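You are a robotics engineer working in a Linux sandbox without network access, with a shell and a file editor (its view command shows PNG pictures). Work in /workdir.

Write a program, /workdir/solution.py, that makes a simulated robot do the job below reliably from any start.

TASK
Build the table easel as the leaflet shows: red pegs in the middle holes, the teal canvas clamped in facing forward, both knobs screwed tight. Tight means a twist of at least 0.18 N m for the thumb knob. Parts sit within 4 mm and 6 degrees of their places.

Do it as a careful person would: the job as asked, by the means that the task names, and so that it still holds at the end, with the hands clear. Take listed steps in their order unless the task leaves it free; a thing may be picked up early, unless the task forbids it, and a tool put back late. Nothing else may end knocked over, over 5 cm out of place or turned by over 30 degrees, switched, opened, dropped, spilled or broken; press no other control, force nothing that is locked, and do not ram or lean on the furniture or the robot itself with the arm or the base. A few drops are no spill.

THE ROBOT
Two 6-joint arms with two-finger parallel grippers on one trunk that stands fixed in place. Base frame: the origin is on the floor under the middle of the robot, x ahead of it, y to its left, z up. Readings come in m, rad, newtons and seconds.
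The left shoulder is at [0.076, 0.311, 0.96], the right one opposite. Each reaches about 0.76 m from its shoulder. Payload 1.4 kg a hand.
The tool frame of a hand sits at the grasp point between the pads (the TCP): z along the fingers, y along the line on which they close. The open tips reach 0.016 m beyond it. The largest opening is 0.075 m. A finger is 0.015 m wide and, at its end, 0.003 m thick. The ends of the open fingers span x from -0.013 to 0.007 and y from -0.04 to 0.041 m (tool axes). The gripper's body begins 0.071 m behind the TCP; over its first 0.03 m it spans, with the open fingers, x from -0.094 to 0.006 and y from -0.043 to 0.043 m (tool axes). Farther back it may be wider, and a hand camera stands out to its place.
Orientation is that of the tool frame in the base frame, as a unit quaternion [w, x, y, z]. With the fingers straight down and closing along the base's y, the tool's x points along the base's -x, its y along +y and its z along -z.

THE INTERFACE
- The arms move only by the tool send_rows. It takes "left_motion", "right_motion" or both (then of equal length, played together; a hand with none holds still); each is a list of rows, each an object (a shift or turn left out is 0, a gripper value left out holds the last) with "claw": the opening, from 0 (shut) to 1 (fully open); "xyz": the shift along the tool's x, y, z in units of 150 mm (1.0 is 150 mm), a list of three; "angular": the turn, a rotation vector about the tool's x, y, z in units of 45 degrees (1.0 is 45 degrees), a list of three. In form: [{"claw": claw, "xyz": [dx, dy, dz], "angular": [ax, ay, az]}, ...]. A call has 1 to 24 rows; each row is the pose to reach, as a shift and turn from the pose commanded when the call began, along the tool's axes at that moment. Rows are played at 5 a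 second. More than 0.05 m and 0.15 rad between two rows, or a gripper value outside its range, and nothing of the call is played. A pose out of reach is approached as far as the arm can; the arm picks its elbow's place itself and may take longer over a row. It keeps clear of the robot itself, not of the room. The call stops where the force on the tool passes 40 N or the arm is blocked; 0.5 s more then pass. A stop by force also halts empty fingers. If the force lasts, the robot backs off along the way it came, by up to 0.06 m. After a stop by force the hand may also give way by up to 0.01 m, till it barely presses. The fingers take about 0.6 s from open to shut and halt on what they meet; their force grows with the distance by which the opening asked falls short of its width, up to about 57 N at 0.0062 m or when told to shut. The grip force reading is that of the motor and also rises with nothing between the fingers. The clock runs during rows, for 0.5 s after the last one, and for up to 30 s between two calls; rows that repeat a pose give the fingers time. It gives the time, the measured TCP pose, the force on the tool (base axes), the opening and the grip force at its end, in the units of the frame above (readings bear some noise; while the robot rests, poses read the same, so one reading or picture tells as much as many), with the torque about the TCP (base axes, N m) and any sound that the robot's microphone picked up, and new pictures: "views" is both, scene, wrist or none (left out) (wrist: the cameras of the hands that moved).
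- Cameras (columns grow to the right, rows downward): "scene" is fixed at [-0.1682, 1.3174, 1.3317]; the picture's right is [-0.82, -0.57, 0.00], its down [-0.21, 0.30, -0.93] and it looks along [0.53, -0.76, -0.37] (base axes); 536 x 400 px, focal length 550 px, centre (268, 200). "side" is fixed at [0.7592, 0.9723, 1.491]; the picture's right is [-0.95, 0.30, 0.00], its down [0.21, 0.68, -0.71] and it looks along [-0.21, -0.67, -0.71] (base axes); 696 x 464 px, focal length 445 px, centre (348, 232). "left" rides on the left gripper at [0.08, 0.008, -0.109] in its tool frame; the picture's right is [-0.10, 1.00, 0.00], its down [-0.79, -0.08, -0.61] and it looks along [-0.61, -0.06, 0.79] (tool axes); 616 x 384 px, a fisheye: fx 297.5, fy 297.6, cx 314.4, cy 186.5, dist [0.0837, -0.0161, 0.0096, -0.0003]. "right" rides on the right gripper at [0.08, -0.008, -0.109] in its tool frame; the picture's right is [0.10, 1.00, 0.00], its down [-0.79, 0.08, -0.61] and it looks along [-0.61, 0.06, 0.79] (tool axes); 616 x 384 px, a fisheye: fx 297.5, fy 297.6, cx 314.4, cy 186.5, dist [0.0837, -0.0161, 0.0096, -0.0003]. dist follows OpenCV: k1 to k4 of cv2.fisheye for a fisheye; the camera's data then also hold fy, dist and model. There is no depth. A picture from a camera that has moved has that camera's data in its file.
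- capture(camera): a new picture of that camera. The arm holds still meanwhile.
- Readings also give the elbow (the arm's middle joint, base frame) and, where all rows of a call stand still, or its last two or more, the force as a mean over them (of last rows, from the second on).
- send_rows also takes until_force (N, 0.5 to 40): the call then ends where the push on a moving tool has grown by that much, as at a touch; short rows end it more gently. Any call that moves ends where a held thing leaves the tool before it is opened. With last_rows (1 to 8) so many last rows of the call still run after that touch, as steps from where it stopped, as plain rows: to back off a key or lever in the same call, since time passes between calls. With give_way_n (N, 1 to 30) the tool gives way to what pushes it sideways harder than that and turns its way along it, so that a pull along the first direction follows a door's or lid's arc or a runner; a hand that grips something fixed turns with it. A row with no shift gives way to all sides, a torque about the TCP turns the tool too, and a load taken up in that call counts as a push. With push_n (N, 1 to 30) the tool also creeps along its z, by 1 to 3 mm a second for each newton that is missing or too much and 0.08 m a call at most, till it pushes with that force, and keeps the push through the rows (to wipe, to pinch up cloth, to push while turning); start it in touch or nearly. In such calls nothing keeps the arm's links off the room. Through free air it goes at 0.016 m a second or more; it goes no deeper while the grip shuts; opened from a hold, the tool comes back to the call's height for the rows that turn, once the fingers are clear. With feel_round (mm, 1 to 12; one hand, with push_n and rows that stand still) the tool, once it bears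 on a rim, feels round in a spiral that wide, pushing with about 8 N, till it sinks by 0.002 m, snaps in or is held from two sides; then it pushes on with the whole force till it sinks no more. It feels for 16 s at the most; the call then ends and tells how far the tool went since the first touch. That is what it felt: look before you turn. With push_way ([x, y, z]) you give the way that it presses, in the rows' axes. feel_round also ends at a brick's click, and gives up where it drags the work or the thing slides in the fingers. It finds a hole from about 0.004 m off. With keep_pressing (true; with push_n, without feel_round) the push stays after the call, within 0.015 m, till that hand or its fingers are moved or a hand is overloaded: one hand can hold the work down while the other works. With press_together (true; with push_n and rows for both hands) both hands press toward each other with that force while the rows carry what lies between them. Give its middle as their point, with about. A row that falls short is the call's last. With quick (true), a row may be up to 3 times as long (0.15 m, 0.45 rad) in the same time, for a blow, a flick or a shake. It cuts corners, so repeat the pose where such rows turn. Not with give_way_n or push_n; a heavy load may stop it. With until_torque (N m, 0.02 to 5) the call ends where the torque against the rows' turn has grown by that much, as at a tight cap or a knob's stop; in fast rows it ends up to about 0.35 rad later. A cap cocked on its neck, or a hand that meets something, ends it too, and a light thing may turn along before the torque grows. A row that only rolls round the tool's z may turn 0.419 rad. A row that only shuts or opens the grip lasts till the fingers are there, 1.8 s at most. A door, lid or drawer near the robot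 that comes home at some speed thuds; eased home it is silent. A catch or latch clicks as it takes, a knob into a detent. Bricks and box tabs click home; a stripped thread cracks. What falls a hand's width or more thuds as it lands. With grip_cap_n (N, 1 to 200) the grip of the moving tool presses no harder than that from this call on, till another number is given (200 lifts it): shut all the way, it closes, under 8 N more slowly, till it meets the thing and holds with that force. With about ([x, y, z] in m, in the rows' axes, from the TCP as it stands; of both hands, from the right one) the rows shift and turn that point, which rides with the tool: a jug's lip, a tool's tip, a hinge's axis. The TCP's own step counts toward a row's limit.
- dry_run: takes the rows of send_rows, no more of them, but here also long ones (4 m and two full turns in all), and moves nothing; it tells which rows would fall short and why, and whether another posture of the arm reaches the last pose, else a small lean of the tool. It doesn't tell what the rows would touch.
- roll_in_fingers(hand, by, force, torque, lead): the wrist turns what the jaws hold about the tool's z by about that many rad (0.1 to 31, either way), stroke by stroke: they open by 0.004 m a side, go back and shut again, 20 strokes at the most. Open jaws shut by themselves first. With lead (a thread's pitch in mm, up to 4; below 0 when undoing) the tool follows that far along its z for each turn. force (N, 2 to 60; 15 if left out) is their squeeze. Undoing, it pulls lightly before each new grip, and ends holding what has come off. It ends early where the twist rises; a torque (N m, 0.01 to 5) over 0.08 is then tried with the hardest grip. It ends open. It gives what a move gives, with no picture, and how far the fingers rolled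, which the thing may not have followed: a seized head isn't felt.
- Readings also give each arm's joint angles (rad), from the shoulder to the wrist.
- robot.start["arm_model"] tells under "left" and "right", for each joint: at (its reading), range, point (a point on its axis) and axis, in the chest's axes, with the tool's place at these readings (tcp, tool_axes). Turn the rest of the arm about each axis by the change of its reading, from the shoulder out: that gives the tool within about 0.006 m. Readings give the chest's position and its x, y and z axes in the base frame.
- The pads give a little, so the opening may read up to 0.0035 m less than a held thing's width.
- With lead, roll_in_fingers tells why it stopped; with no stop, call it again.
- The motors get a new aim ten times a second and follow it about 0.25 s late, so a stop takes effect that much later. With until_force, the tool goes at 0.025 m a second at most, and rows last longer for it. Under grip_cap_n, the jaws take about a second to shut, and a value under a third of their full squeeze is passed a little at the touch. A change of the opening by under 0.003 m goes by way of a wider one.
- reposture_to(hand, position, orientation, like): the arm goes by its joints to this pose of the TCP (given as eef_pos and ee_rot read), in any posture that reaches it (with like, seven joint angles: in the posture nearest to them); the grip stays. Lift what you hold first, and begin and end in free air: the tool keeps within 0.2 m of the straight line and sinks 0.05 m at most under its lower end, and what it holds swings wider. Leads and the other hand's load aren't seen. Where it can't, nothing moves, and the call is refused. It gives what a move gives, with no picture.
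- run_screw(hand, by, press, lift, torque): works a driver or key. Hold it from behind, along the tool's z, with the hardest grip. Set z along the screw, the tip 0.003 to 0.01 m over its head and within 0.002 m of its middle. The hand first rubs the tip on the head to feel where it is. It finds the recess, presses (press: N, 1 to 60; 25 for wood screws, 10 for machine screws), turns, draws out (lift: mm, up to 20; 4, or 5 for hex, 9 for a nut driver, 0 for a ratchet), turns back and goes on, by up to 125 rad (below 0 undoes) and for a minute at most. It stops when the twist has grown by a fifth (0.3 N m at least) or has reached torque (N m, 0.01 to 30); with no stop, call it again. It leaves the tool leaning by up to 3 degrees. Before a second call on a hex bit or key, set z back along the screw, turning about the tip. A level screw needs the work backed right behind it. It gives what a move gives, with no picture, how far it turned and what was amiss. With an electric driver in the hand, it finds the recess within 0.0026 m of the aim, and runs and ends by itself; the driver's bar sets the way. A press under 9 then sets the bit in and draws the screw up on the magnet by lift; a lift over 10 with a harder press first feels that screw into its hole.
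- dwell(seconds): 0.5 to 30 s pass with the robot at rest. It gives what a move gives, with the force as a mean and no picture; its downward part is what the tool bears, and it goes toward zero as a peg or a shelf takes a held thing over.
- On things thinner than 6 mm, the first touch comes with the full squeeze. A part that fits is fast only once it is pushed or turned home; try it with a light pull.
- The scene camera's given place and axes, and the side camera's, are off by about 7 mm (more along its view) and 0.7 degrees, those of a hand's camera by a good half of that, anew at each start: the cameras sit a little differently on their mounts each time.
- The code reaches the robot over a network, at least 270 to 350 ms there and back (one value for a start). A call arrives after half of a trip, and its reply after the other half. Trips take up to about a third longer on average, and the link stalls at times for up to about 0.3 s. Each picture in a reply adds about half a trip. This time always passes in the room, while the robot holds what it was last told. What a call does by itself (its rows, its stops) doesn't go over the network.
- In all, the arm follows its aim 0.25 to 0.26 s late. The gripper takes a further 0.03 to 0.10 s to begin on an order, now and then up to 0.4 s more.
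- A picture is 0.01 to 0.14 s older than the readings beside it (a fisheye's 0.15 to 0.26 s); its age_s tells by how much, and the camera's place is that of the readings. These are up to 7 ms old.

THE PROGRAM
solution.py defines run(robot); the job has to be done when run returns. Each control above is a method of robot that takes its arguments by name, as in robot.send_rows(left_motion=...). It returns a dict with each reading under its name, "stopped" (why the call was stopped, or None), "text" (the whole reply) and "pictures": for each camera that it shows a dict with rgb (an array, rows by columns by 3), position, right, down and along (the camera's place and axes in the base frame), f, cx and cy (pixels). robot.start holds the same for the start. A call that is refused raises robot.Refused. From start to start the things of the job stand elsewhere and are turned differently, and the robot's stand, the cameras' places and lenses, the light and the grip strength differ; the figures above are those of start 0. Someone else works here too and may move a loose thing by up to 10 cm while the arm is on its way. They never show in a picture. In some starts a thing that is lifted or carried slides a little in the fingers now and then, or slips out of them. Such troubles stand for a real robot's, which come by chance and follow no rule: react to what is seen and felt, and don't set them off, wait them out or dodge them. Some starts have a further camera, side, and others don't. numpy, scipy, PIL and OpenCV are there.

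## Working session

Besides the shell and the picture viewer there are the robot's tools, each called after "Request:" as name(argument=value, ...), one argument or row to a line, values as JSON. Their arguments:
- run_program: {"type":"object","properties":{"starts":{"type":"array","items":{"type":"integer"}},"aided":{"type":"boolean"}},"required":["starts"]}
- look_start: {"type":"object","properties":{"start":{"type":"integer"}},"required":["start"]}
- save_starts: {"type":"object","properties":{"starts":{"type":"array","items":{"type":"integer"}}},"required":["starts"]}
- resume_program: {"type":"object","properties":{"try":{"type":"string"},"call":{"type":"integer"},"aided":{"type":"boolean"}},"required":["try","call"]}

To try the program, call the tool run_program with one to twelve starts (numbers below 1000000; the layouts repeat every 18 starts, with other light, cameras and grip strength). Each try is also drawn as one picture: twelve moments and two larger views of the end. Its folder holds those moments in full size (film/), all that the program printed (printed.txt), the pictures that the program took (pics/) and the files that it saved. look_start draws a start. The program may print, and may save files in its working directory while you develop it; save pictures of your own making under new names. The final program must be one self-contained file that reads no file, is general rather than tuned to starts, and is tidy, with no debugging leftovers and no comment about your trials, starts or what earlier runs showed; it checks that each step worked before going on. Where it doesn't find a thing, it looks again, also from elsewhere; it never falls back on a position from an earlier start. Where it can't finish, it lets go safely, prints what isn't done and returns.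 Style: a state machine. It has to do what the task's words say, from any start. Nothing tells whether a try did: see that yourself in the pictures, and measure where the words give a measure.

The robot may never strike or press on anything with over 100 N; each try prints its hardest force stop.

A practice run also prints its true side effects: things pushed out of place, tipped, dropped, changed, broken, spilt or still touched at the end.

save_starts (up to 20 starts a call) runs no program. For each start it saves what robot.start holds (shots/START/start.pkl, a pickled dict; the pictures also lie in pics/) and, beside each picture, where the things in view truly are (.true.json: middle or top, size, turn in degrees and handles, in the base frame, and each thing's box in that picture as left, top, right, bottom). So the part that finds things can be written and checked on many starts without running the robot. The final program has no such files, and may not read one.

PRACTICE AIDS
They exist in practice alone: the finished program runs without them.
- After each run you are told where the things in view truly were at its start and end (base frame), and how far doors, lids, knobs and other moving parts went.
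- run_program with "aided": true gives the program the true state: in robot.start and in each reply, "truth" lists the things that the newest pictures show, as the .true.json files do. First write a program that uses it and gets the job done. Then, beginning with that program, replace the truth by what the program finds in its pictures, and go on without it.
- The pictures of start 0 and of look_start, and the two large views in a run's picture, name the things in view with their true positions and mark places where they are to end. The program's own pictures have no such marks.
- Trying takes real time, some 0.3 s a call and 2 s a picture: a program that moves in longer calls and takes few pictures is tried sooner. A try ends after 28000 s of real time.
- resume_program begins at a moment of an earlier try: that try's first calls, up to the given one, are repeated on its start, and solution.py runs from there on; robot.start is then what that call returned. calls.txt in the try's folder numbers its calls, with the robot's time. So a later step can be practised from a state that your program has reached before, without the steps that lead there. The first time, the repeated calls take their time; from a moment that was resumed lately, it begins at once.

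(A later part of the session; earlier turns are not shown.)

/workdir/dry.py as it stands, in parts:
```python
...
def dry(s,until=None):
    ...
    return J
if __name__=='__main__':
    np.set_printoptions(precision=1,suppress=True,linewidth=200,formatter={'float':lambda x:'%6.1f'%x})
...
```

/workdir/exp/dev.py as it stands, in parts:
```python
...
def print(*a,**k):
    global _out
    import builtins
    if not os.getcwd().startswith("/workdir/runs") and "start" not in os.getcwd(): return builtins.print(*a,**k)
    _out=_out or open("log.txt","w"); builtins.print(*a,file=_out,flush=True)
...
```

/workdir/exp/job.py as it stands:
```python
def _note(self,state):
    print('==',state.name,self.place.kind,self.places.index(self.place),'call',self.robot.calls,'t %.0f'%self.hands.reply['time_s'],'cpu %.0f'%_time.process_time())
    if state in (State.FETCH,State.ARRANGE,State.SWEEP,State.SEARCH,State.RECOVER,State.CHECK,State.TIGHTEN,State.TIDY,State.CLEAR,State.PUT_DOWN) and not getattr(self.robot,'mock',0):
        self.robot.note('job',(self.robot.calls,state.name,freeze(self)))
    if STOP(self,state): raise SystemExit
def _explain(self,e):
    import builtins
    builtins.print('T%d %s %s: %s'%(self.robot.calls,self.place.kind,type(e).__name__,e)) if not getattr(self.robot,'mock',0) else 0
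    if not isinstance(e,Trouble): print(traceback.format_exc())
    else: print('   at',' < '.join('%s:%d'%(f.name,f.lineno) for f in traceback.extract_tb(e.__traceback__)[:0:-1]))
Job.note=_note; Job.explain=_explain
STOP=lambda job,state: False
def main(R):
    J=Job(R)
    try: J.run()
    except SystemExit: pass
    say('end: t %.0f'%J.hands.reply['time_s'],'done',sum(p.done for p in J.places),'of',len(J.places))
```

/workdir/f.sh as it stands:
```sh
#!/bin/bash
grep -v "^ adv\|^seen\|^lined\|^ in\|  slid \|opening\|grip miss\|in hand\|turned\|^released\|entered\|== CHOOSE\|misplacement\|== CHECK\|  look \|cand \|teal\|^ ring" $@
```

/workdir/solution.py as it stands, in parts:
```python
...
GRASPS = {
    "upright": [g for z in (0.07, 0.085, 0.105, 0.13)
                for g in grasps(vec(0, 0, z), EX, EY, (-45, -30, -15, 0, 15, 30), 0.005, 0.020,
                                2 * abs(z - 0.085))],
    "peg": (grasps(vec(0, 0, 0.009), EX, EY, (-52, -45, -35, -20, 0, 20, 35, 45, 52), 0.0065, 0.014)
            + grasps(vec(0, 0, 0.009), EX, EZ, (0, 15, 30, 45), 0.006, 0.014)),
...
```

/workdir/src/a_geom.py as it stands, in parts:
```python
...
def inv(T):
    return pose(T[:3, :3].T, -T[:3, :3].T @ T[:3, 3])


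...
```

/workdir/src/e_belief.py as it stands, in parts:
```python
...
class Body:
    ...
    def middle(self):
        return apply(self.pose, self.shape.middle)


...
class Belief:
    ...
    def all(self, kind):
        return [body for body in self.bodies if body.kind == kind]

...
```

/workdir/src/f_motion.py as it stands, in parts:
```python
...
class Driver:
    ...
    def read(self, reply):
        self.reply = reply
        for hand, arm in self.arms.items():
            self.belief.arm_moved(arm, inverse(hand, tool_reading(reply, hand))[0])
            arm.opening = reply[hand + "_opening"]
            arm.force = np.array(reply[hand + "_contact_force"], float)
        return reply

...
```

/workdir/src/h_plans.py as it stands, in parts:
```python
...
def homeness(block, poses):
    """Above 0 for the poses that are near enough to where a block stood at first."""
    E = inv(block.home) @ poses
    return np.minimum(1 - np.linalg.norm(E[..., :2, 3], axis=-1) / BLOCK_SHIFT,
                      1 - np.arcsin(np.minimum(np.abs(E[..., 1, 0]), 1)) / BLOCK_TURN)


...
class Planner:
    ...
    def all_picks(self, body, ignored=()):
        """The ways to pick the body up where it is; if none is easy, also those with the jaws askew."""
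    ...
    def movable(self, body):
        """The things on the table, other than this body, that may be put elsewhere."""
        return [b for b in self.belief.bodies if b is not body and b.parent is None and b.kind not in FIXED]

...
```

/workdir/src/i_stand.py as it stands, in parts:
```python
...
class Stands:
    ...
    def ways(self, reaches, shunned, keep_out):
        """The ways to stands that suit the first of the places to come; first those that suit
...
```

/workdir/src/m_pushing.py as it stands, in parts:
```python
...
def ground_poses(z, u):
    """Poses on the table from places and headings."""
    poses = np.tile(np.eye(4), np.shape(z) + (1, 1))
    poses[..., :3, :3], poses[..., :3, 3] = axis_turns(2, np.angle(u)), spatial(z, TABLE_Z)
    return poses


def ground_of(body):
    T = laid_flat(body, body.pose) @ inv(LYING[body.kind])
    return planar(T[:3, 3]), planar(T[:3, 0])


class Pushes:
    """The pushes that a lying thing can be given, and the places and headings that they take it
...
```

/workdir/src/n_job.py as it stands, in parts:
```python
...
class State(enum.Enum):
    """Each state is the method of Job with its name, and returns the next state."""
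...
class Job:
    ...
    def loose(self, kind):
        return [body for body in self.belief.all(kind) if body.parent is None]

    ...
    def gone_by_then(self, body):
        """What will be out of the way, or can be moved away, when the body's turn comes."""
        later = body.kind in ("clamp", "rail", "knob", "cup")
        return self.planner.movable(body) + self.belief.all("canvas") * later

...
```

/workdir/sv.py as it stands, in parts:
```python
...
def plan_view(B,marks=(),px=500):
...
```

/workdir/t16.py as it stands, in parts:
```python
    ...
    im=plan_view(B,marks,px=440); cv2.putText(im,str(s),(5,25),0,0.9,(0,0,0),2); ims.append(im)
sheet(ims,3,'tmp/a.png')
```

```bash
cd /workdir; cat src/e_belief.py src/g_survey.py
```

```text
from d_vision import *

# ---------------------------------------------------------------- what is believed about arms and parts

# Standard deviations of an arm's unknowns. Its joints truly stand off their readings by an offset,
# a gain, a sag under gravity and a play that changes with every move; its camera and its fingers
# sit a little off their places.
ARM_DOUBT = np.concatenate([
    vec(15, 30, 35, 45, 25, 30), vec(8, 10, 14, 10, 5, 4), vec(0, 2, 4, 12, 15, 12),
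    vec(3.5, 2.5, 2.5, 3, 3, 3), vec(3, 3, 5, 12, 12, 12), vec(1, 1, 1, 6, 6, 6)]) * 1e-3
OFFSET, GAIN, SAG, PLAY, MOUNT, TIP = (slice(6 * k, 6 * k + 6) for k in range(6))
USUAL_JOINTS = vec(0, 0.6, 1.7, 0.5, 0, 0)
PLAY_KEPT = vec(0.75, 1, 1, 1, 0.97, 0.97)
MOST_BODIES = 17

PAINT = {"foot": ("wood",), "upright": ("wood",), "ledge": ("wood",), "rail": ("wood",),
         "clamp": ("maroon",), "peg": ("red",), "knob": ("black",), "cup": ("steel", "black"),
         "canvas": ("teal", "white", "wood"), "peg block": ("brown",), "canvas block": ("brown",),
         "leaflet": ("white",)}


def nudge(v):
    return pose(rotation(v[3:]), v[:3])


def lever(T, pivot):
    """Turns a small motion in the frame T into one of the pivot, along the base's axes."""
    R = T[:3, :3]
    return np.block([[R, np.cross(R.T, pivot - T[:3, 3]).T], [np.zeros((3, 3)), R]])


def fit_floor(camera, shape, T):
    """The covariance of the error that all of a shape's edges in one picture share."""
    ray = apply(T, shape.middle) - camera[:3, 3]
    across = 1e-4 + 8e-4 * norm(ray) + 3e-3 * norm(ray) ** 2
    floor = np.diag(np.repeat([across, 1e-3 + across / shape.radius / 2], 3) ** 2)
    floor[:3, :3] += np.outer(ray, ray) * (across / shape.radius / 2) ** 2
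    return floor


def hand_shapes(opening, T):
    return [(jaws(round(opening * 1000)), T), (PALM, T @ shift(0, 0, 0.004))]


def gravity_torques(hand, q):
    T, places, ways = forward(hand, q, True)
    weights = ((12, places[..., 1:3, :].mean(-2)), (9, places[..., 2:4, :].mean(-2)),
               (5, places[..., 4, :]), (7, T[..., :3, :] @ vec(-0.04, 0, -0.1, 1)))
    torques = np.zeros(np.shape(q))
    for (weight, centre), last in zip(weights, (2, 3, 4, 6)):
        arm = np.cross(centre[..., None, :] - places, -weight * EZ)
        torques[..., :last] += (ways * arm).sum(-1)[..., :last]
    return torques - vec(0, 6, 3, 0, 0, 0)


class Arm:
    """An arm's readings, its last command and its errors as far as they are known."""

    def __init__(self, hand, first, mount):
        self.hand, self.mount = hand, mount
        self.slots = slice(first, first + len(ARM_DOUBT))
        self.errors = np.zeros(len(ARM_DOUBT))
        self.q, self.opening, self.force = np.zeros(6), FULL_OPENING, np.zeros(3)
        self.table_colour = USUAL_TABLE_COLOUR
        self.command, self.aim, self.lens = np.eye(4), self.q, None
        self.bias, self.rests, self.recent = np.zeros(6), 0, {}

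    def terms(self, q):
        return np.ones(6), q - USUAL_JOINTS, gravity_torques(self.hand, q), np.ones(6)

    def joint_errors(self, q):
        return sum(self.errors[part] * term
                   for part, term in zip((OFFSET, GAIN, SAG, PLAY), self.terms(q)))

    def links(self, q):
        T, places, ways = forward(self.hand, q + self.joint_errors(q), True)
        return T @ nudge(self.errors[TIP]), places, ways

    def tool(self, q=None):
        """Where the tool truly is at these readings."""
        q = self.q if q is None else q
        key = q.tobytes() + self.errors.tobytes()
        if key not in self.recent:
            self.recent = {**dict(list(self.recent.items())[-20:]), key: self.links(q)[0]}
        return self.recent[key]

    def camera_in_tool(self):
        return self.mount @ nudge(self.errors[MOUNT])

    def solve(self, T):
        """The readings at which the tool is truly at T, and the room that the joints have there."""
        true, bend = inverse(self.hand, T @ inv(nudge(self.errors[TIP])))
        q = true - self.joint_errors(true - self.errors[OFFSET])
        return q, np.minimum(joint_room(q), bend - 0.1)

    def jacobian(self, pivot, with_mount):
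        """How a point of the tool (or of the camera) moves with this arm's errors."""
        T, places, ways = self.links(self.q)
        joints = np.vstack([np.cross(ways, pivot - places).T, ways.T])
        return np.hstack([joints * term for term in self.terms(self.q)]
                         + [lever(T @ self.camera_in_tool(), pivot) * with_mount, lever(T, pivot)])

    def gripper(self):
        return hand_shapes(self.opening, self.tool())


class Body:
    """A thing in the room: on the table (no parent), in a hand (an Arm) or on another body.
    missed counts the pictures in a row that should have shown it and did not."""

    def __init__(self, kind, slots, T):
        self.kind, self.shape, self.slots = kind, SHAPES[kind], slots
        self.parent, self.local, self.missed = None, T, 0
        self.home = self.last_rest = T

    @property
    def pose(self):
        return frame_of(self.parent) @ self.local

    @property
    def middle(self):
        return apply(self.pose, self.shape.middle)


def frame_of(parent):
    if parent is None:
        return np.eye(4)
    return parent.tool() if isinstance(parent, Arm) else parent.pose


class Belief:
    """A Kalman filter over both arms' errors and the poses of all bodies."""

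    def __init__(self, mounts):
        n = len(ARM_DOUBT)
        self.arms = {hand: Arm(hand, k * n, mounts[hand]) for k, hand in enumerate(HANDS)}
        self.bodies, self.table = [], None
        self.spread = np.zeros((2 * n + 6 * MOST_BODIES,) * 2)
        self.random = np.random.default_rng(0)
        for arm in self.arms.values():
            self.reset(arm.slots, np.diag(ARM_DOUBT ** 2))

    def reset(self, slots, spread):
        self.spread[slots, :] = self.spread[:, slots] = 0
        self.spread[slots, slots] = spread

    def all(self, kind):
        return [body for body in self.bodies if body.kind == kind]

    def placed(self, without=()):
        """The bodies as (shape, pose), but for these and what they carry."""
        return [(body.shape, body.pose) for body in self.bodies
                if body not in without and (body.parent is None or body.parent not in without)]

    def held(self, arm):
        return next((body for body in self.bodies if body.parent is arm), None)

    def add(self, kind, T, doubt):
        self.bodies.append(self.suppose(kind, T, doubt, len(self.bodies)))
        return self.bodies[-1]

    def suppose(self, kind, T, doubt, number=MOST_BODIES - 1):
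        """A body at T that is not counted among the known ones."""
        first = 2 * len(ARM_DOUBT) + 6 * number
        body = Body(kind, slice(first, first + 6), T)
        self.put(body, None, T, doubt)
        return body

    @contextlib.contextmanager
    def lacking(self, bodies):
        """For a while, leave these bodies and what they carry out of the known ones."""
        known = self.bodies
        self.bodies = [b for b in known if b not in bodies and b.parent not in bodies]
        try:
            yield
        finally:
            self.bodies = known

    @property
    def foot(self):
        return self.all("foot")[0]

    def block_under(self, body):
        return next((block for block in self.bodies if body in self.riders(block)), None)

    def riders(self, body):
        """What stands in this block."""
        return [b for b in self.bodies if b.parent is None and body.kind == b.kind + " block"
                and b.pose[2, 2] > 0.9 and body.shape.depth(apply(inv(body.pose), b.pose[:3, 3])) < 0.004]

    def put(self, body, parent, T, doubt):
        """Start anew with the body at T, carried by the parent. See loosen for the doubt."""
        body.parent, body.local = parent, inv(frame_of(parent)) @ T
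        body.last_rest = T if parent is None else body.last_rest
        self.reset(body.slots, 0)
        self.loosen(body, doubt)

    def loosen(self, body, doubt, axes=None):
        """Add doubt about a body's pose: three shifts and three turns about a frame's axes
        (the base's axes at the body's middle, unless a frame is given)."""
        axes = shift(*body.middle) if axes is None else axes
        A = np.linalg.solve(lever(body.pose, body.middle), lever(axes, body.middle))
        A[5] *= body.kind not in ROUND
        self.spread[body.slots, body.slots] += A @ np.diag(np.square(doubt)) @ A.T

    def arm_moved(self, arm, q):
        way = np.abs(q - arm.q).max()
        arm.q = q
        if way > 0.002:
            kept = PLAY_KEPT * np.exp(-way / 0.6)
            play = slice(arm.slots.start + PLAY.start, arm.slots.start + PLAY.stop)
            arm.errors[PLAY] *= kept
            self.spread[play, :] *= kept[:, None]
            self.spread[:, play] *= kept
            self.spread[play, play] += np.diag((1 - kept ** 2) * ARM_DOUBT[PLAY] ** 2)

    def jacobian(self, thing, pivot, with_mount=False):
        """How a point that rides with a body or an arm moves with all the unknowns."""
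        J = np.zeros((6, len(self.spread)))
        while isinstance(thing, Body):
            J[:, thing.slots] = lever(thing.pose, pivot)
            thing = thing.parent
        if thing is not None:
            J[:, thing.slots] = thing.jacobian(pivot, with_mount)
        return J

    def doubt_between(self, a, b, point):
        """The covariance of how a stands to b, at this point."""
        J = self.jacobian(a, point) - self.jacobian(b, point)
        return J @ self.spread @ J.T

    def camera(self, view):
        arm = self.arms[view.hand]
        self.arm_moved(arm, view.q)
        return arm.tool() @ arm.camera_in_tool()

    def scenery(self, view, without=None):
        """Everything that may stand in the camera's way in a view, as (shape, pose)."""
        return [(body.shape, body.pose) for body in self.bodies if body is not without] + view.hands(self)

    def fit(self, view, body):
        camera = self.camera(view)
        J = self.jacobian(body, body.middle) - self.jacobian(self.arms[view.hand], body.middle, True)
        alike = [(other.shape, other.pose) for other in self.bodies
                 if other is not body and set(PAINT[other.kind]) & set(PAINT[body.kind])]
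        floor = fit_floor(camera, body.shape, body.pose)
        fit = Fit(view, camera, body.shape, body.pose, PAINT[body.kind],
                  J @ self.spread @ J.T + floor, self.scenery(view, body), alike, self.random)
        fit.jacobian, fit.floor = J, floor
        return fit

    def learn(self, fit):
        link = self.spread @ fit.jacobian.T
        spread = fit.jacobian @ link + fit.floor
        change = link @ np.linalg.solve(spread, fit.motion)
        self.spread -= link @ np.linalg.solve(np.eye(6) + fit.precision @ spread, fit.precision) @ link.T
        self.spread = (self.spread + self.spread.T) / 2
        for arm in self.arms.values():
            arm.errors += change[arm.slots]
        for body in self.bodies:
            body.local = body.local @ nudge(change[body.slots])

    def observe(self, view, bodies, needed=None):
        """Fit these bodies to the picture in turn and learn from the good fits; for the needed
        one, a fair fit will do."""
        fits = {}
        for body in bodies:
            fit = self.fit(view, body)
            if fit.quality < 0.75 and fit.lines > 12:
                before = self.spread.copy()
                self.unsettle(body)
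                wider = self.fit(view, body)
                if wider.quality > max(GOOD_FIT, fit.quality + 0.15):
                    fit = wider
                else:
                    self.spread = before
            if fit.good or body is needed and fit.quality > FAIR_FIT:
                self.learn(fit)
                body.missed = 0
            elif fit.lines > 15 and fit.quality < NO_FIT:
                body.missed += 1
            fits[body] = fit
        return fits

    def unsettle(self, body):
        """Allow for the body having been pushed, or having slid in the fingers."""
        if body.parent is None:
            self.loosen(body, (0.006, 0.006, 0, 0, 0, 0.06))
        elif isinstance(body.parent, Arm):
            self.loosen(body, (0.004, 0.0005, 0.004, 0.02, 0.12, 0.02), body.parent.tool())
        else:
            self.loosen(body, (0.002, 0.002, 0.008, 0.04, 0.03, 0.01), body.pose)

    def seat_camera(self, view):
        """Learn from the open fingers' outlines how the camera sits on the hand."""
        arm = self.arms[view.hand]
        shape = jaws(round(arm.opening * 1000))
        camera, T = self.camera(view), arm.tool()
        pivot = apply(T, shape.middle)
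        J = self.jacobian(arm, pivot) - self.jacobian(arm, pivot, True)
        floor = fit_floor(camera, shape, T)
        fit = Fit(view, camera, shape, T, ("black", "steel"), J @ self.spread @ J.T + floor,
                  [(PALM, T @ shift(0, 0, 0.012))], [], self.random)
        fit.jacobian, fit.floor = J, floor
        if fit.quality > 0.5:
            self.learn(fit)
        return fit
from f_motion import *

# ---------------------------------------------------------------- looking

# Joint angles, in degrees, from which the hands' cameras see the whole table between them.
SURVEY = {
    "left": ((-26, 5, 92, 81, 1, 26), (-32, 40, 49, 80, 12, 22), (-17, 35, 61, 72, 6, -39),
             (15, 19, 91, 70, -10, 40), (22, 20, 76, 63, 11, -31), (38, 10, 88, 81, -7, -39)),
    "right": ((41, 21, 74, 78, 9, -31), (37, 42, 46, 80, -13, -32), (21, 24, 84, 66, 8, -72),
              (3, 33, 65, 62, -5, 46), (12, 19, 77, 73, -20, -2), (6, -5, 102, 81, 0, 4)),
}
PARKED = vec(1.0, -0.05, 1.45, 1.2, 0, 0)


def parked(arm):
    return PARKED * vec(SIDE[arm.hand], 1, 1, 1, 1, 1)


def table_outline(belief, views):
    """The table's top as a flat solid, from where the pictures show its colour."""
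    x, y = np.meshgrid(np.arange(0.1, 1.1, 0.005), np.arange(-0.8, 1.1, 0.005), indexing="ij")
    cells = np.dstack([x, y, np.full(x.shape, TABLE_Z)])
    green = np.zeros(x.shape, bool)
    for view in views:
        seen = apply(inv(belief.camera(view)), cells)
        pixels = view.project(seen)
        green |= (view.inside(pixels) & (np.linalg.norm(seen, axis=2) < 0.6)
                  & (sample(view.likeness(("table",)), pixels) > 0.6))
    labels, _ = ndimage.label(ndimage.binary_opening(green, iterations=2))
    top = cells[labels == 1 + np.argmax(np.bincount(labels.ravel())[1:])]
    top = top[ConvexHull(top[:, :2]).vertices]
    return Solid(np.vstack([top - EZ, top + EZ]))


def vantages(arm, point, room, distances, random, count=1500):
    """Clear postures from which the arm's camera looks at the point past its own fingers."""
    out = point - arm_base(arm.hand)
    R = (axis_turns(2, np.arctan2(out[1], out[0]) + random.uniform(-0.5, 0.5, count))
         @ axis_turns(1, -random.uniform(-0.1, 1.6, count))
         @ axis_turns(0, random.uniform(-0.9, 0.9, count))
         @ axis_turns(2, random.uniform(-1.8, 1.8, count)) @ TOOL_DOWN)
    rays = np.column_stack([random.uniform(-0.4, 0.4, count), random.uniform(-0.42, -0.18, count),
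                            np.ones(count)])
    rays *= (random.uniform(*distances, count) / np.linalg.norm(rays, axis=1))[:, None]
    poses = np.tile(np.eye(4), (count, 1, 1))
    poses[:, :3, :3] = R
    poses[:, :3, 3] = point - np.einsum("nij,nj->ni", R, apply(arm.camera_in_tool(), rays))
    Q, spare = arm.solve(poses)
    Q = Q[spare > 0.08][:150]
    return Q[room.gaps(Q) > TRAVEL_GAP] if len(Q) else Q


def shown(arm, q, points, placed):
    """How well the arm's camera would show each of these points on the table from a posture."""
    T = arm.tool(q)
    camera = T @ arm.camera_in_tool()
    seen = apply(inv(camera), points)
    free = ~hidden(camera[:3, 3], points, placed + hand_shapes(arm.opening, T), 0.008)
    distance = np.linalg.norm(seen, axis=1)
    steep = (camera[2, 3] - TABLE_Z) / distance
    return arm.lens.inside(arm.lens.project(seen), 20) * free * np.minimum(0.42 * steep / distance, 1)


def best_vantages(belief, arm, other, points, bodies, room):
    """Postures for a look, first those whose picture would tell most about how the two bodies
    stand to each other at these points."""
    pivot = np.mean(points, axis=0)
    J = np.vstack([belief.jacobian(body, pivot) for body in bodies])
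    prior = np.diag(np.tile(vec(4e-4, 4e-4, 4e-4, 4e-3, 4e-3, 4e-3) ** 2, 3))
    prior[:12, :12] += J @ belief.spread @ J.T
    prior[12:, 12:] *= 50
    between = np.vstack([lever(shift(*pivot), point)[:3] for point in points])
    between = np.hstack([between, -between, 0 * between])
    scored = []
    for q in vantages(arm, pivot, room, (0.11, 0.32), belief.random)[:30]:
        T = arm.tool(q)
        precision = np.linalg.inv(prior)
        for k, body in enumerate(bodies):
            others = ([(b.shape, b.pose) for b in belief.bodies if b is not body]
                      + hand_shapes(arm.opening, T) + other.gripper())
            outline = Outline(arm.lens, T @ arm.camera_in_tool(), body.shape, body.pose, pivot, others, [])
            A = np.zeros((len(outline.pixels), 18))
            A[:, 6 * k:6 * k + 6], A[:, 12:] = outline.jacobian, -outline.jacobian
            precision += A.T @ (A * outline.weight[:, None] * 0.3)
        scored.append((np.sqrt(np.trace(between @ np.linalg.inv(precision) @ between.T) / len(points))
                       + 1e-4 * joint_way(q, arm.q), q))
    return [q for _, q in sorted(scored, key=lambda pair: pair[0])]
```

```bash
cd /workdir; export OMP_NUM_THREADS=1 OPENBLAS_NUM_THREADS=1; ./f.sh tmp/dry9.txt | cut -c1-170 | grep -n "" | sed -n '1,22p;60,100p'; free -m; df -h /workdir | tail -1
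```

```text
1:== SURVEY upright 0 call 2 t 7 cpu 110
2:== SWEEP upright 0 call 2 t 7 cpu 110
3:  far [('knob', array([ 725.0,   26.0,  750.0]))]
4:   plan knob 2 [4 9] to 703 -171 -164 worth 0.38
5:  take upright 1.05 left 59 skew 0 [ 373.9  279.4  747.0]
6:== SWEEP upright 0 call 13 t 38 cpu 117
7:  far [('knob', array([ 725.0,   26.0,  750.0]))]
8:   plan knob 2 [5 9] to 703 -171 -164 worth 0.38
9:  take upright 1.38 left 56 skew 0 
10:== SWEEP upright 0 call 18 t 50 cpu 120
11:  far [('knob', array([ 725.0,   26.0,  750.0]))]
12:   plan knob 2 [5 9] to 703 -171 -164 worth 0.38
13:  push knob left [   0.2  -10.0    0.0] 100 [ 725.0   26.0  750.0] []
14:  pushed [ 726.7  -74.0  750.0] off [   0.0    0.0    0.0    0.0    0.0    0.0] [] [  -0.0   -0.0   -0.0    0.0    0.0    0.0]
15:== SWEEP upright 0 call 28 t 87 cpu 123
16:  far [('knob', array([ 726.7,  -74.0,  750.0]))]
17:   plan knob 1 [4 6] to 710 -142 -164 worth 0.33
18:  push knob left [  -2.4   -9.7    0.0] 70 [ 726.7  -74.0  750.0] []
19:  pushed [ 709.8 -141.9  750.0] off [   0.0    0.0    0.0    0.0    0.0    0.0] [] [  -0.0   -0.0   -0.0    0.0    0.0    0.0]
20:== SWEEP upright 0 call 38 t 122 cpu 125
21:  far []
22:== PUT_DOWN upright 0 call 38 t 122 cpu 126
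60:  fetch canvas 0.81 False
61:== ARRANGE canvas 5 call 187 t 546 cpu 185
62:   way 1 [ 486.0  210.9] 59 0 []
63:   way 6 [ 501.0  285.9] 69 2 []
64:  slide right 9 6 of 6
65:   route 4 4.8 s [   8.0   30.0]
66:   route 4 1.8 s [  30.0    4.9]
67:  easel at [   1.6    0.2    0.0    0.0    0.0   -0.3]
68:== FETCH canvas 5 call 201 t 578 cpu 218
69:  fetch canvas 0.81 True
70:  take canvas 0.62 left 17 skew 24 
71:   route 3 3.4 s [  10.9   30.0]
72:== FIT canvas 5 call 209 t 604 cpu 224
73:   route None 5.5 s [  30.0   22.2]
74:   route None 6.0 s [  30.0   28.1]
75:   route None 4.1 s [  30.0   18.7]
76:   route None 4.0 s [  30.0   18.3]
77:   route None 4.4 s [  30.0   21.2]
78:== FETCH clamp 6 call 220 t 635 cpu 251
79:  fetch clamp 0.84 False
80:  take clamp 1.20 left 85 skew 0 
81:== FIT clamp 6 call 227 t 656 cpu 252
82:== FETCH rail 7 call 246 t 709 cpu 255
83:  fetch rail 0.88 False
84:  take rail 1.24 left 2 skew 0 
85:== FIT rail 7 call 253 t 732 cpu 256
86:   route 3 4.4 s [  30.0   29.0]
87:== FETCH knob 8 call 265 t 767 cpu 263
88:  fetch knob 0.95 False
89:  take knob 1.11 right 3 skew 0 [ 509.0 -211.7  740.0]
90:== FETCH knob 8 call 277 t 799 cpu 268
91:  fetch knob 0.95 False
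92:  take knob 1.31 left 11 skew 0 
93:== FIT knob 8 call 284 t 822 cpu 271
94:== TIGHTEN knob 8 call 297 t 860 cpu 274
95:  stroke left [   0.0  150.0   15.0]
96:== FETCH knob 9 call 316 t 916 cpu 276
97:  fetch knob 0.97 False
98:Trouble while trying to pick up the next part: no hand can bring the knob to its place
99:   at unblock:288 < fetch:267
100:== RECOVER knob 9 call 316 t 916 cpu 278
               total        used        free      shared  buff/cache   available
Mem:            3987         346        3582          13         279        3640
Swap:              0           0           0
/dev/vda        252G  3.2G   78G   4% /
```

```bash
cd /workdir; export OMP_NUM_THREADS=1 OPENBLAS_NUM_THREADS=1; (/usr/bin/time -v python3 dry.py 10 > tmp/d10.out 2>&1 &) ; cat > t18.py <<'E'
exec(open('/workdir/dry.py').read().split("if __name__")[0])
np.set_printoptions(precision=1,suppress=True,linewidth=200,formatter={'float':lambda x:'%6.1f'%x})
J=dry(9,lambda j,s:s is State.FETCH and j.place.kind=='upright')
B=J.belief
k=min(J.loose('knob'),key=lambda b:-b.middle[0]); print(k.middle*1e3)
for name,ign in (('none',()),('movable',J.planner.movable(k)),('gone',J.gone_by_then(k)),('all',[b for b in B.bodies if b is not k])):
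    p=J.planner.all_picks(k,ign); print(name,[(h.arm.hand,GRASPS['knob'].index(h.grasp),round(h.worth,2),round(h.gap*1e3,1)) for h in p[:4]])
cv2.imwrite('tmp/a.png',plan_view(B,[(k,'k')]))
E
python3 t18.py | tail -5; cat tmp/d10.out | head -3
```

```text
[ 709.8 -141.9  750.0]
none []
movable []
gone [('right', 11, np.float64(0.94), np.float64(5.8)), ('right', 11, np.float64(0.91), np.float64(5.8)), ('right', 9, np.float64(0.91), np.float64(7.3)), ('right', 9, np.float64(0.8), np.float64(4.1))]
all [('right', 9, np.float64(0.95), np.float64(7.2)), ('right', 11, np.float64(0.94), np.float64(5.8)), ('right', 11, np.float64(0.94), np.float64(5.8)), ('right', 11, np.float64(0.93), np.float64(5.8))]
bash: line 208: /usr/bin/time: No such file or directory
```

View /workdir/tmp/a.png

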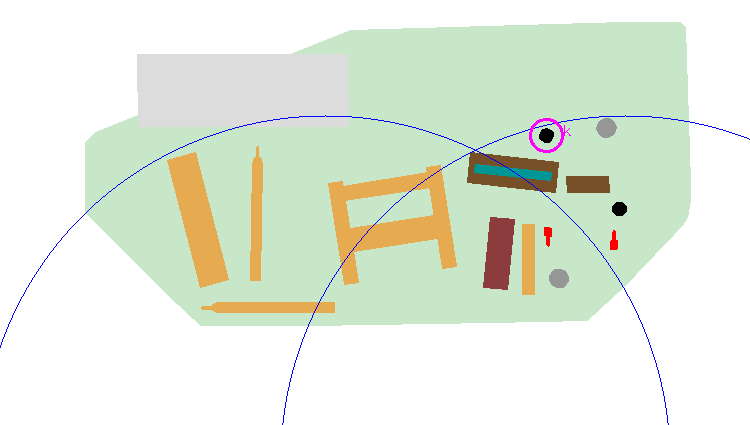

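```bash
cd /workdir; export OMP_NUM_THREADS=1 OPENBLAS_NUM_THREADS=1; ./f.sh tmp/dry14.txt | cut -c1-170 | grep -v "route" | head -60; cat src/c_parts.py
```

```text
== SURVEY upright 0 call 2 t 7 cpu 2
== SWEEP upright 0 call 2 t 7 cpu 2
  far [('canvas', array([ 756.0,  113.0,  797.0]))]
   plan canvas block 1 [11  7] to 713 130 -129 worth 2.28
  take upright 1.42 left 59 skew 0 
== SWEEP upright 0 call 7 t 21 cpu 4
  far [('canvas', array([ 756.0,  113.0,  797.0]))]
   plan canvas block 1 [11  7] to 713 130 -129 worth 2.28
  push canvas block left [  -9.7    2.2    0.0] 80 [ 756.0  113.0  753.0] []
  pushed [ 713.0  130.1  753.0] off [   0.0    0.0    0.0    0.0    0.0    0.0] [] [   0.0   -0.0   -0.0    0.0    0.0    0.0]
== SWEEP upright 0 call 16 t 55 cpu 9
  far []
== PUT_DOWN upright 0 call 16 t 55 cpu 10
== FETCH upright 0 call 23 t 75 cpu 16
  fetch upright 0.96 False
  take upright 0.87 left 5 skew 0 
== FIT upright 1 call 28 t 87 cpu 16
== FETCH upright 0 call 39 t 120 cpu 18
  fetch upright -1.00 False
== ARRANGE upright 0 call 39 t 120 cpu 18
   way 2 [ 523.0  236.0] -168 2 []
  slide left 20 2 of 2
  easel at [  -0.6    0.2    0.0    0.0    0.0   -0.2]
== FETCH upright 0 call 51 t 153 cpu 39
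  fetch upright 0.88 True
  take upright 0.97 left 19 skew 0 
== FIT upright 0 call 56 t 167 cpu 42
== FETCH peg 2 call 67 t 201 cpu 43
  fetch peg 0.73 False
  take peg 1.04 left 1 skew 0 
== FIT peg 2 call 75 t 226 cpu 47
== FETCH peg 3 call 86 t 259 cpu 49
  fetch peg 0.76 False
  take peg 0.76 right 13 skew 0 [ 370.2  -51.2  747.0]
== FETCH peg 3 call 98 t 293 cpu 52
  fetch peg 0.76 False
  take peg 1.00 left 34 skew 0 
== FIT peg 3 call 105 t 316 cpu 54
== FETCH ledge 4 call 115 t 345 cpu 57
  fetch ledge 0.89 False
  take ledge 1.22 left 110 skew 0 
== FIT ledge 4 call 122 t 366 cpu 58
== FETCH canvas 5 call 144 t 433 cpu 60
  fetch canvas 0.79 False
  take canvas 0.98 right 14 skew 0 
== FIT canvas 5 call 150 t 451 cpu 62
== TIDY clamp 6 call 160 t 481 cpu 66
   plan canvas block 1 [1 6] to 749 110 -106 worth 0.71
   plan canvas block 1 [2 6] to 763 99 -113 worth 0.53
   plan canvas block 1 [1 2] to 730 122 -120 worth 0.25
   plan canvas block 2 [2 0] to 752 110 -108 worth 0.72
   plan canvas block 2 [1 0] to 751 112 -107 worth 0.76
   plan canvas block 2 [6 0] to 755 118 -106 worth 0.77
  push canvas block left [   6.3    7.7    0.0] 10 [ 713.0  130.1  753.0] []
  pushed [ 719.3  137.8  753.0] off [   0.0    0.0    0.0    0.0    0.0    0.0] [] None
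== TIDY clamp 6 call 170 t 514 cpu 70
   plan canvas block 1 [1 6] to 755 118 -106 worth 0.77
   plan canvas block 1 [2 5] to 763 111 -115 worth 0.43
   plan canvas block 1 [1 2] to 736 130 -120 worth 0.25
   plan canvas block 1 [1 0] to 725 135 -126 worth 0.01
from b_shapes import *

# ---------------------------------------------------------------- the parts, in metres

TABLE_Z = 0.74
LEAN = rad(12)
POST_X = 0.05
POST_LENGTH, STUD_END, MIDDLE_HOLE = 0.2455, 0.267, 0.070
MORTISE_DEPTH = 0.0378
CUP_X = 0.106

# The top of the foot's cross bar, with z along the uprights and y to the back.
BAR = shift(0, -0.0132, 0.0548) @ turn(EX, -LEAN)
ON_SIDE = turn(EX, np.pi / 2)
BOTH = (-1, 1)

SHAPES = {
    "foot": Shape(
        [slab(0.028, 0.205, 0, 0.034, x=s * 0.099) for s in BOTH]
        + [slab(0.174, 0.030, 0.007, 0.027, y=0.0776), apply(BAR, slab(0.170, 0.038, -0.044, 0))],
        [(apply(BAR, oblong(0.0204, 0.0144, 0, s * POST_X)), BAR[:3, 2]) for s in BOTH]),
    "upright": Shape(
        [slab(0.020, 0.014, 0, 0.234),
         np.vstack([oblong(0.020, 0.014, 0.234), oblong(0.012, 0.0075, POST_LENGTH)]),
         turned((0.0026, POST_LENGTH), (0.0026, STUD_END - 0.003), (0.0008, STUD_END))],
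        [(apply(shift(0, 0, MIDDLE_HOLE + k * 0.02) @ ON_SIDE, circle(0.0033, s * 0.007, sides=12)),
          -s * EY) for s in BOTH for k in (-1, 0, 1)]),
    "peg": Shape([turned((0.007, 0), (0.007, 0.016)),
                  turned((0.0015, -0.02), (0.0029, -0.016), (0.0029, 0))]),
    "ledge": Shape(
        [slab(0.262, 0.058, 0, 0.014), slab(0.152, 0.005, 0.014, 0.020, y=-0.020)],
        [(oblong(0.0213, 0.015, 0.014, s * POST_X, 0.014), EZ) for s in BOTH]
        + [(circle(0.0165, 0.014, s * CUP_X, -0.001, 32), EZ) for s in BOTH]),
    "canvas": Shape([slab(0.152, 0.016, 0, 0.102)]),
    "clamp": Shape(
        [slab(0.140, 0.048, 0.004, 0.017), slab(0.140, 0.005, 0, 0.004, y=-0.0215)],
        [(oblong(0.021, 0.015, 0.017, s * POST_X, 0.009), EZ) for s in BOTH]),
    "rail": Shape([slab(0.140, 0.022, 0, 0.012)],
                  [(circle(0.0036, 0.012, s * POST_X, 0, 12), EZ) for s in BOTH]),
    "knob": Shape([turned((0.0078, 0), (0.0078, 0.005)),
                   turned((0.0136, 0.005), (0.0136, 0.0175), (0.009, 0.0193), (0.003, 0.020))]),
    "cup": Shape([turned((0.0135, 0), (0.0157, 0.003), (0.0157, 0.013)),
                  turned((0.019, 0.013), (0.019, 0.028))], plain_above=0.02),
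    "peg block": Shape([slab(0.084, 0.032, 0, 0.026)]),
    "canvas block": Shape([slab(0.176, 0.060, 0, 0.026)]),
    "leaflet": Shape([[(s * 0.21, y, z) for s in BOTH
                       for y, z in ((-0.0965, 0), (0.045, 0.265), (0.048, 0.263), (-0.093, 0))]]),
}

# How each part lies on the table, and the turns about its z axis that leave it the same.
LYING = {kind: np.eye(4) for kind in SHAPES}
LYING.update(upright=shift(0, 0, 0.007) @ ON_SIDE, peg=shift(0, 0, 0.007) @ ON_SIDE)
SYMMETRY = {"upright": 2, "rail": 2, "peg": 24, "knob": 24, "cup": 24}
SPINS = {kind: np.array([turn(EZ, 2 * np.pi * k / SYMMETRY.get(kind, 1))
                         for k in range(SYMMETRY.get(kind, 1))]) for kind in SHAPES}
ROUND = ("peg", "knob", "cup")


class Place:
    """Where a part belongs, in the foot's frame. It goes in along its own -z, and first meets
    the easel at the distance entry from there."""

    def __init__(self, kind, x, y, z, entry, turned_by=np.eye(4)):
        self.kind, self.entry = kind, entry
        self.local = BAR @ shift(x, y, z - MORTISE_DEPTH) @ turned_by
        self.body, self.done = None, False


def leaflet_steps():
    """The places in the leaflet's order, step by step."""
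    shelf = MIDDLE_HOLE + 0.021
    return [[Place("upright", s * POST_X, 0, 0, MORTISE_DEPTH) for s in BOTH],
            [Place("peg", s * POST_X, -0.007, MIDDLE_HOLE, 0.020, ON_SIDE) for s in BOTH],
            [Place("ledge", 0, -0.014, shelf - 0.014, STUD_END - shelf + 0.014)],
            [Place("canvas", 0, -0.016, shelf, 0.006)],
            [Place("clamp", 0, -0.009, shelf + 0.098, STUD_END - shelf - 0.098)],
            [Place("rail", 0, 0, POST_LENGTH, STUD_END - POST_LENGTH)],
            [Place("knob", s * POST_X, 0, POST_LENGTH + 0.012, STUD_END - POST_LENGTH - 0.012)
             for s in BOTH],
            [Place("cup", s * CUP_X, -0.015, shelf - 0.014, 0.014) for s in BOTH]]


# A finger by its cross-sections: level along the tool's z, thickness, back edge.
FINGER_LEVELS = ((0.0154, 0.0024, -0.0067), (-0.0117, 0.0073, -0.0266),
                 (-0.0494, 0.023, -0.075), (-0.062, 0.0231, -0.090))
FINGER_FRONT, FULL_OPENING = 0.006, 0.0749


def finger_shape(side):
    a, b, c, d = (np.array([(FINGER_FRONT, 0, z), (FINGER_FRONT, side * thick, z), (back, 0, z),
                            (back, side * 0.002, z)]) for z, thick, back in FINGER_LEVELS)
    return Shape([np.vstack([a, b]), np.vstack([b, c, d])], crease=np.pi)


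FINGERS = {side: finger_shape(side) for side in BOTH}
PALM = Shape([box(-0.094, 0.007, -0.045, 0.045, -0.105, -0.067),
              turned((0.033, -0.20), (0.033, -0.105))[::2] + vec(-0.044, 0, 0)])
CAMERA = Shape([np.vstack([box(0.073, 0.087, -0.024, 0.024, -0.128, -0.091),
                           box(0.062, 0.098, -0.024, 0.024, -0.116, -0.103)]),
                box(0.0, 0.07, -0.014, 0.014, -0.122, -0.102)])
TRUNK = Shape([box(-0.12, 0.155, -0.40, 0.40, 0.80, 0.95)])


@functools.cache
def jaws(opening):
    """Both fingers as one shape, at an opening in whole millimetres."""
    return Shape([solid.corners + s * opening / 2000 * EY
                  for s in BOTH for solid in FINGERS[s].solids], crease=np.pi)
```

```bash
cd /workdir; export OMP_NUM_THREADS=1 OPENBLAS_NUM_THREADS=1; cat > t18.py <<'E'
exec(open('/workdir/dry.py').read().split("if __name__")[0])
np.set_printoptions(precision=1,suppress=True,linewidth=200,formatter={'float':lambda x:'%6.1f'%x})
s=int(sys.argv[1])
J=dry(s,lambda j,s:s is State.SWEEP)
B=J.belief
c=B.all('canvas')[0]; blk=B.all('canvas block')[0]; off_=inv(blk.pose)@c.pose; P=Pushes('canvas block'); z,u=ground_of(blk)
print(blk.middle*1e3,np.degrees(np.angle(u)))
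for n in range(len(P.ways)):
    w=u*P.ways[n]
    if w.real>0.3: continue
    out=[]
    for k in range(0,8):
        T=ground_poses(np.array([z+u*P.places[n,k]]),np.array([u*P.headings[n,k]]))[0]
        blk.local=T; c.local=T@off_
        p=J.planner.all_picks(c,J.gone_by_then(c)); h=homeness(blk,T)
        out.append('h%.2f %s'%(h,'%.2f%s%.0f'%(p[0].worth,p[0].arm.hand[0],np.degrees(p[0].skew)) if p else '-'))
        if h<-0.1: break
    print(n,'%.1f %.1f'%(w.real,w.imag),' | '.join(out))
E
python3 t18.py 14 | tail -12 > tmp/o14 & python3 t18.py 7 | tail -12; wait; cat tmp/o14
```

```text
== SURVEY upright 0 call 2 t 7 cpu 3
== CHOOSE upright 0 call 2 t 7 cpu 3
== SWEEP upright 0 call 2 t 7 cpu 3
[ 767.0  116.0  753.0] -101.99999999979599
0 -0.2 -1.0 h0.77 - | h0.53 - | h0.30 - | h0.07 - | h-0.16 -
6 0.2 1.0 h0.77 - | h0.53 - | h0.30 - | h0.07 - | h-0.16 -
7 -1.0 0.2 h0.85 - | h0.71 - | h0.57 - | h0.43 - | h0.30 - | h0.18 0.34l24 | h0.05 0.44l16 | h-0.08 0.46l8
8 -1.0 0.2 h0.80 - | h0.60 - | h0.40 - | h0.20 - | h0.01 - | h-0.19 0.30l24
9 -1.0 0.2 h0.77 - | h0.53 - | h0.30 - | h0.07 0.06r-24 | h-0.16 0.42r-24
10 -1.0 0.2 h0.80 - | h0.60 - | h0.40 0.12r-24 | h0.20 0.37r-16 | h0.01 0.66r-8 | h-0.19 0.65r-8
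11 -1.0 0.2 h0.85 - | h0.71 - | h0.57 0.03r-24 | h0.43 0.31r-24 | h0.30 0.49r-8 | h0.18 0.66r0 | h0.05 0.76r0 | h-0.08 0.68r0
== SURVEY upright 0 call 2 t 7 cpu 3
== CHOOSE upright 0 call 2 t 7 cpu 3
== SWEEP upright 0 call 2 t 7 cpu 3
[ 756.0  113.0  753.0] -102.99999999979399
0 -0.2 -1.0 h0.77 - | h0.53 - | h0.30 - | h0.07 0.05r-24 | h-0.16 0.26r-24
6 0.2 1.0 h0.77 - | h0.53 - | h0.30 - | h0.07 - | h-0.16 -
7 -1.0 0.2 h0.85 - | h0.71 - | h0.57 - | h0.43 - | h0.30 0.23l24 | h0.18 0.35l24 | h0.05 0.45l16 | h-0.08 0.54l8
8 -1.0 0.2 h0.80 - | h0.60 - | h0.40 - | h0.20 - | h0.01 - | h-0.19 0.34l24
9 -1.0 0.2 h0.77 - | h0.53 - | h0.30 0.37r-24 | h0.07 0.46r-24 | h-0.16 0.70r-16
10 -1.0 0.2 h0.80 - | h0.60 0.21r-24 | h0.40 0.51r-16 | h0.20 0.71r-8 | h0.01 0.84r-8 | h-0.19 0.66r-8
11 -1.0 0.2 h0.85 - | h0.71 0.19r-24 | h0.57 0.39r-16 | h0.43 0.67r-8 | h0.30 0.77r0 | h0.18 0.89r0 | h0.05 0.78r0 | h-0.08 0.69r0
```

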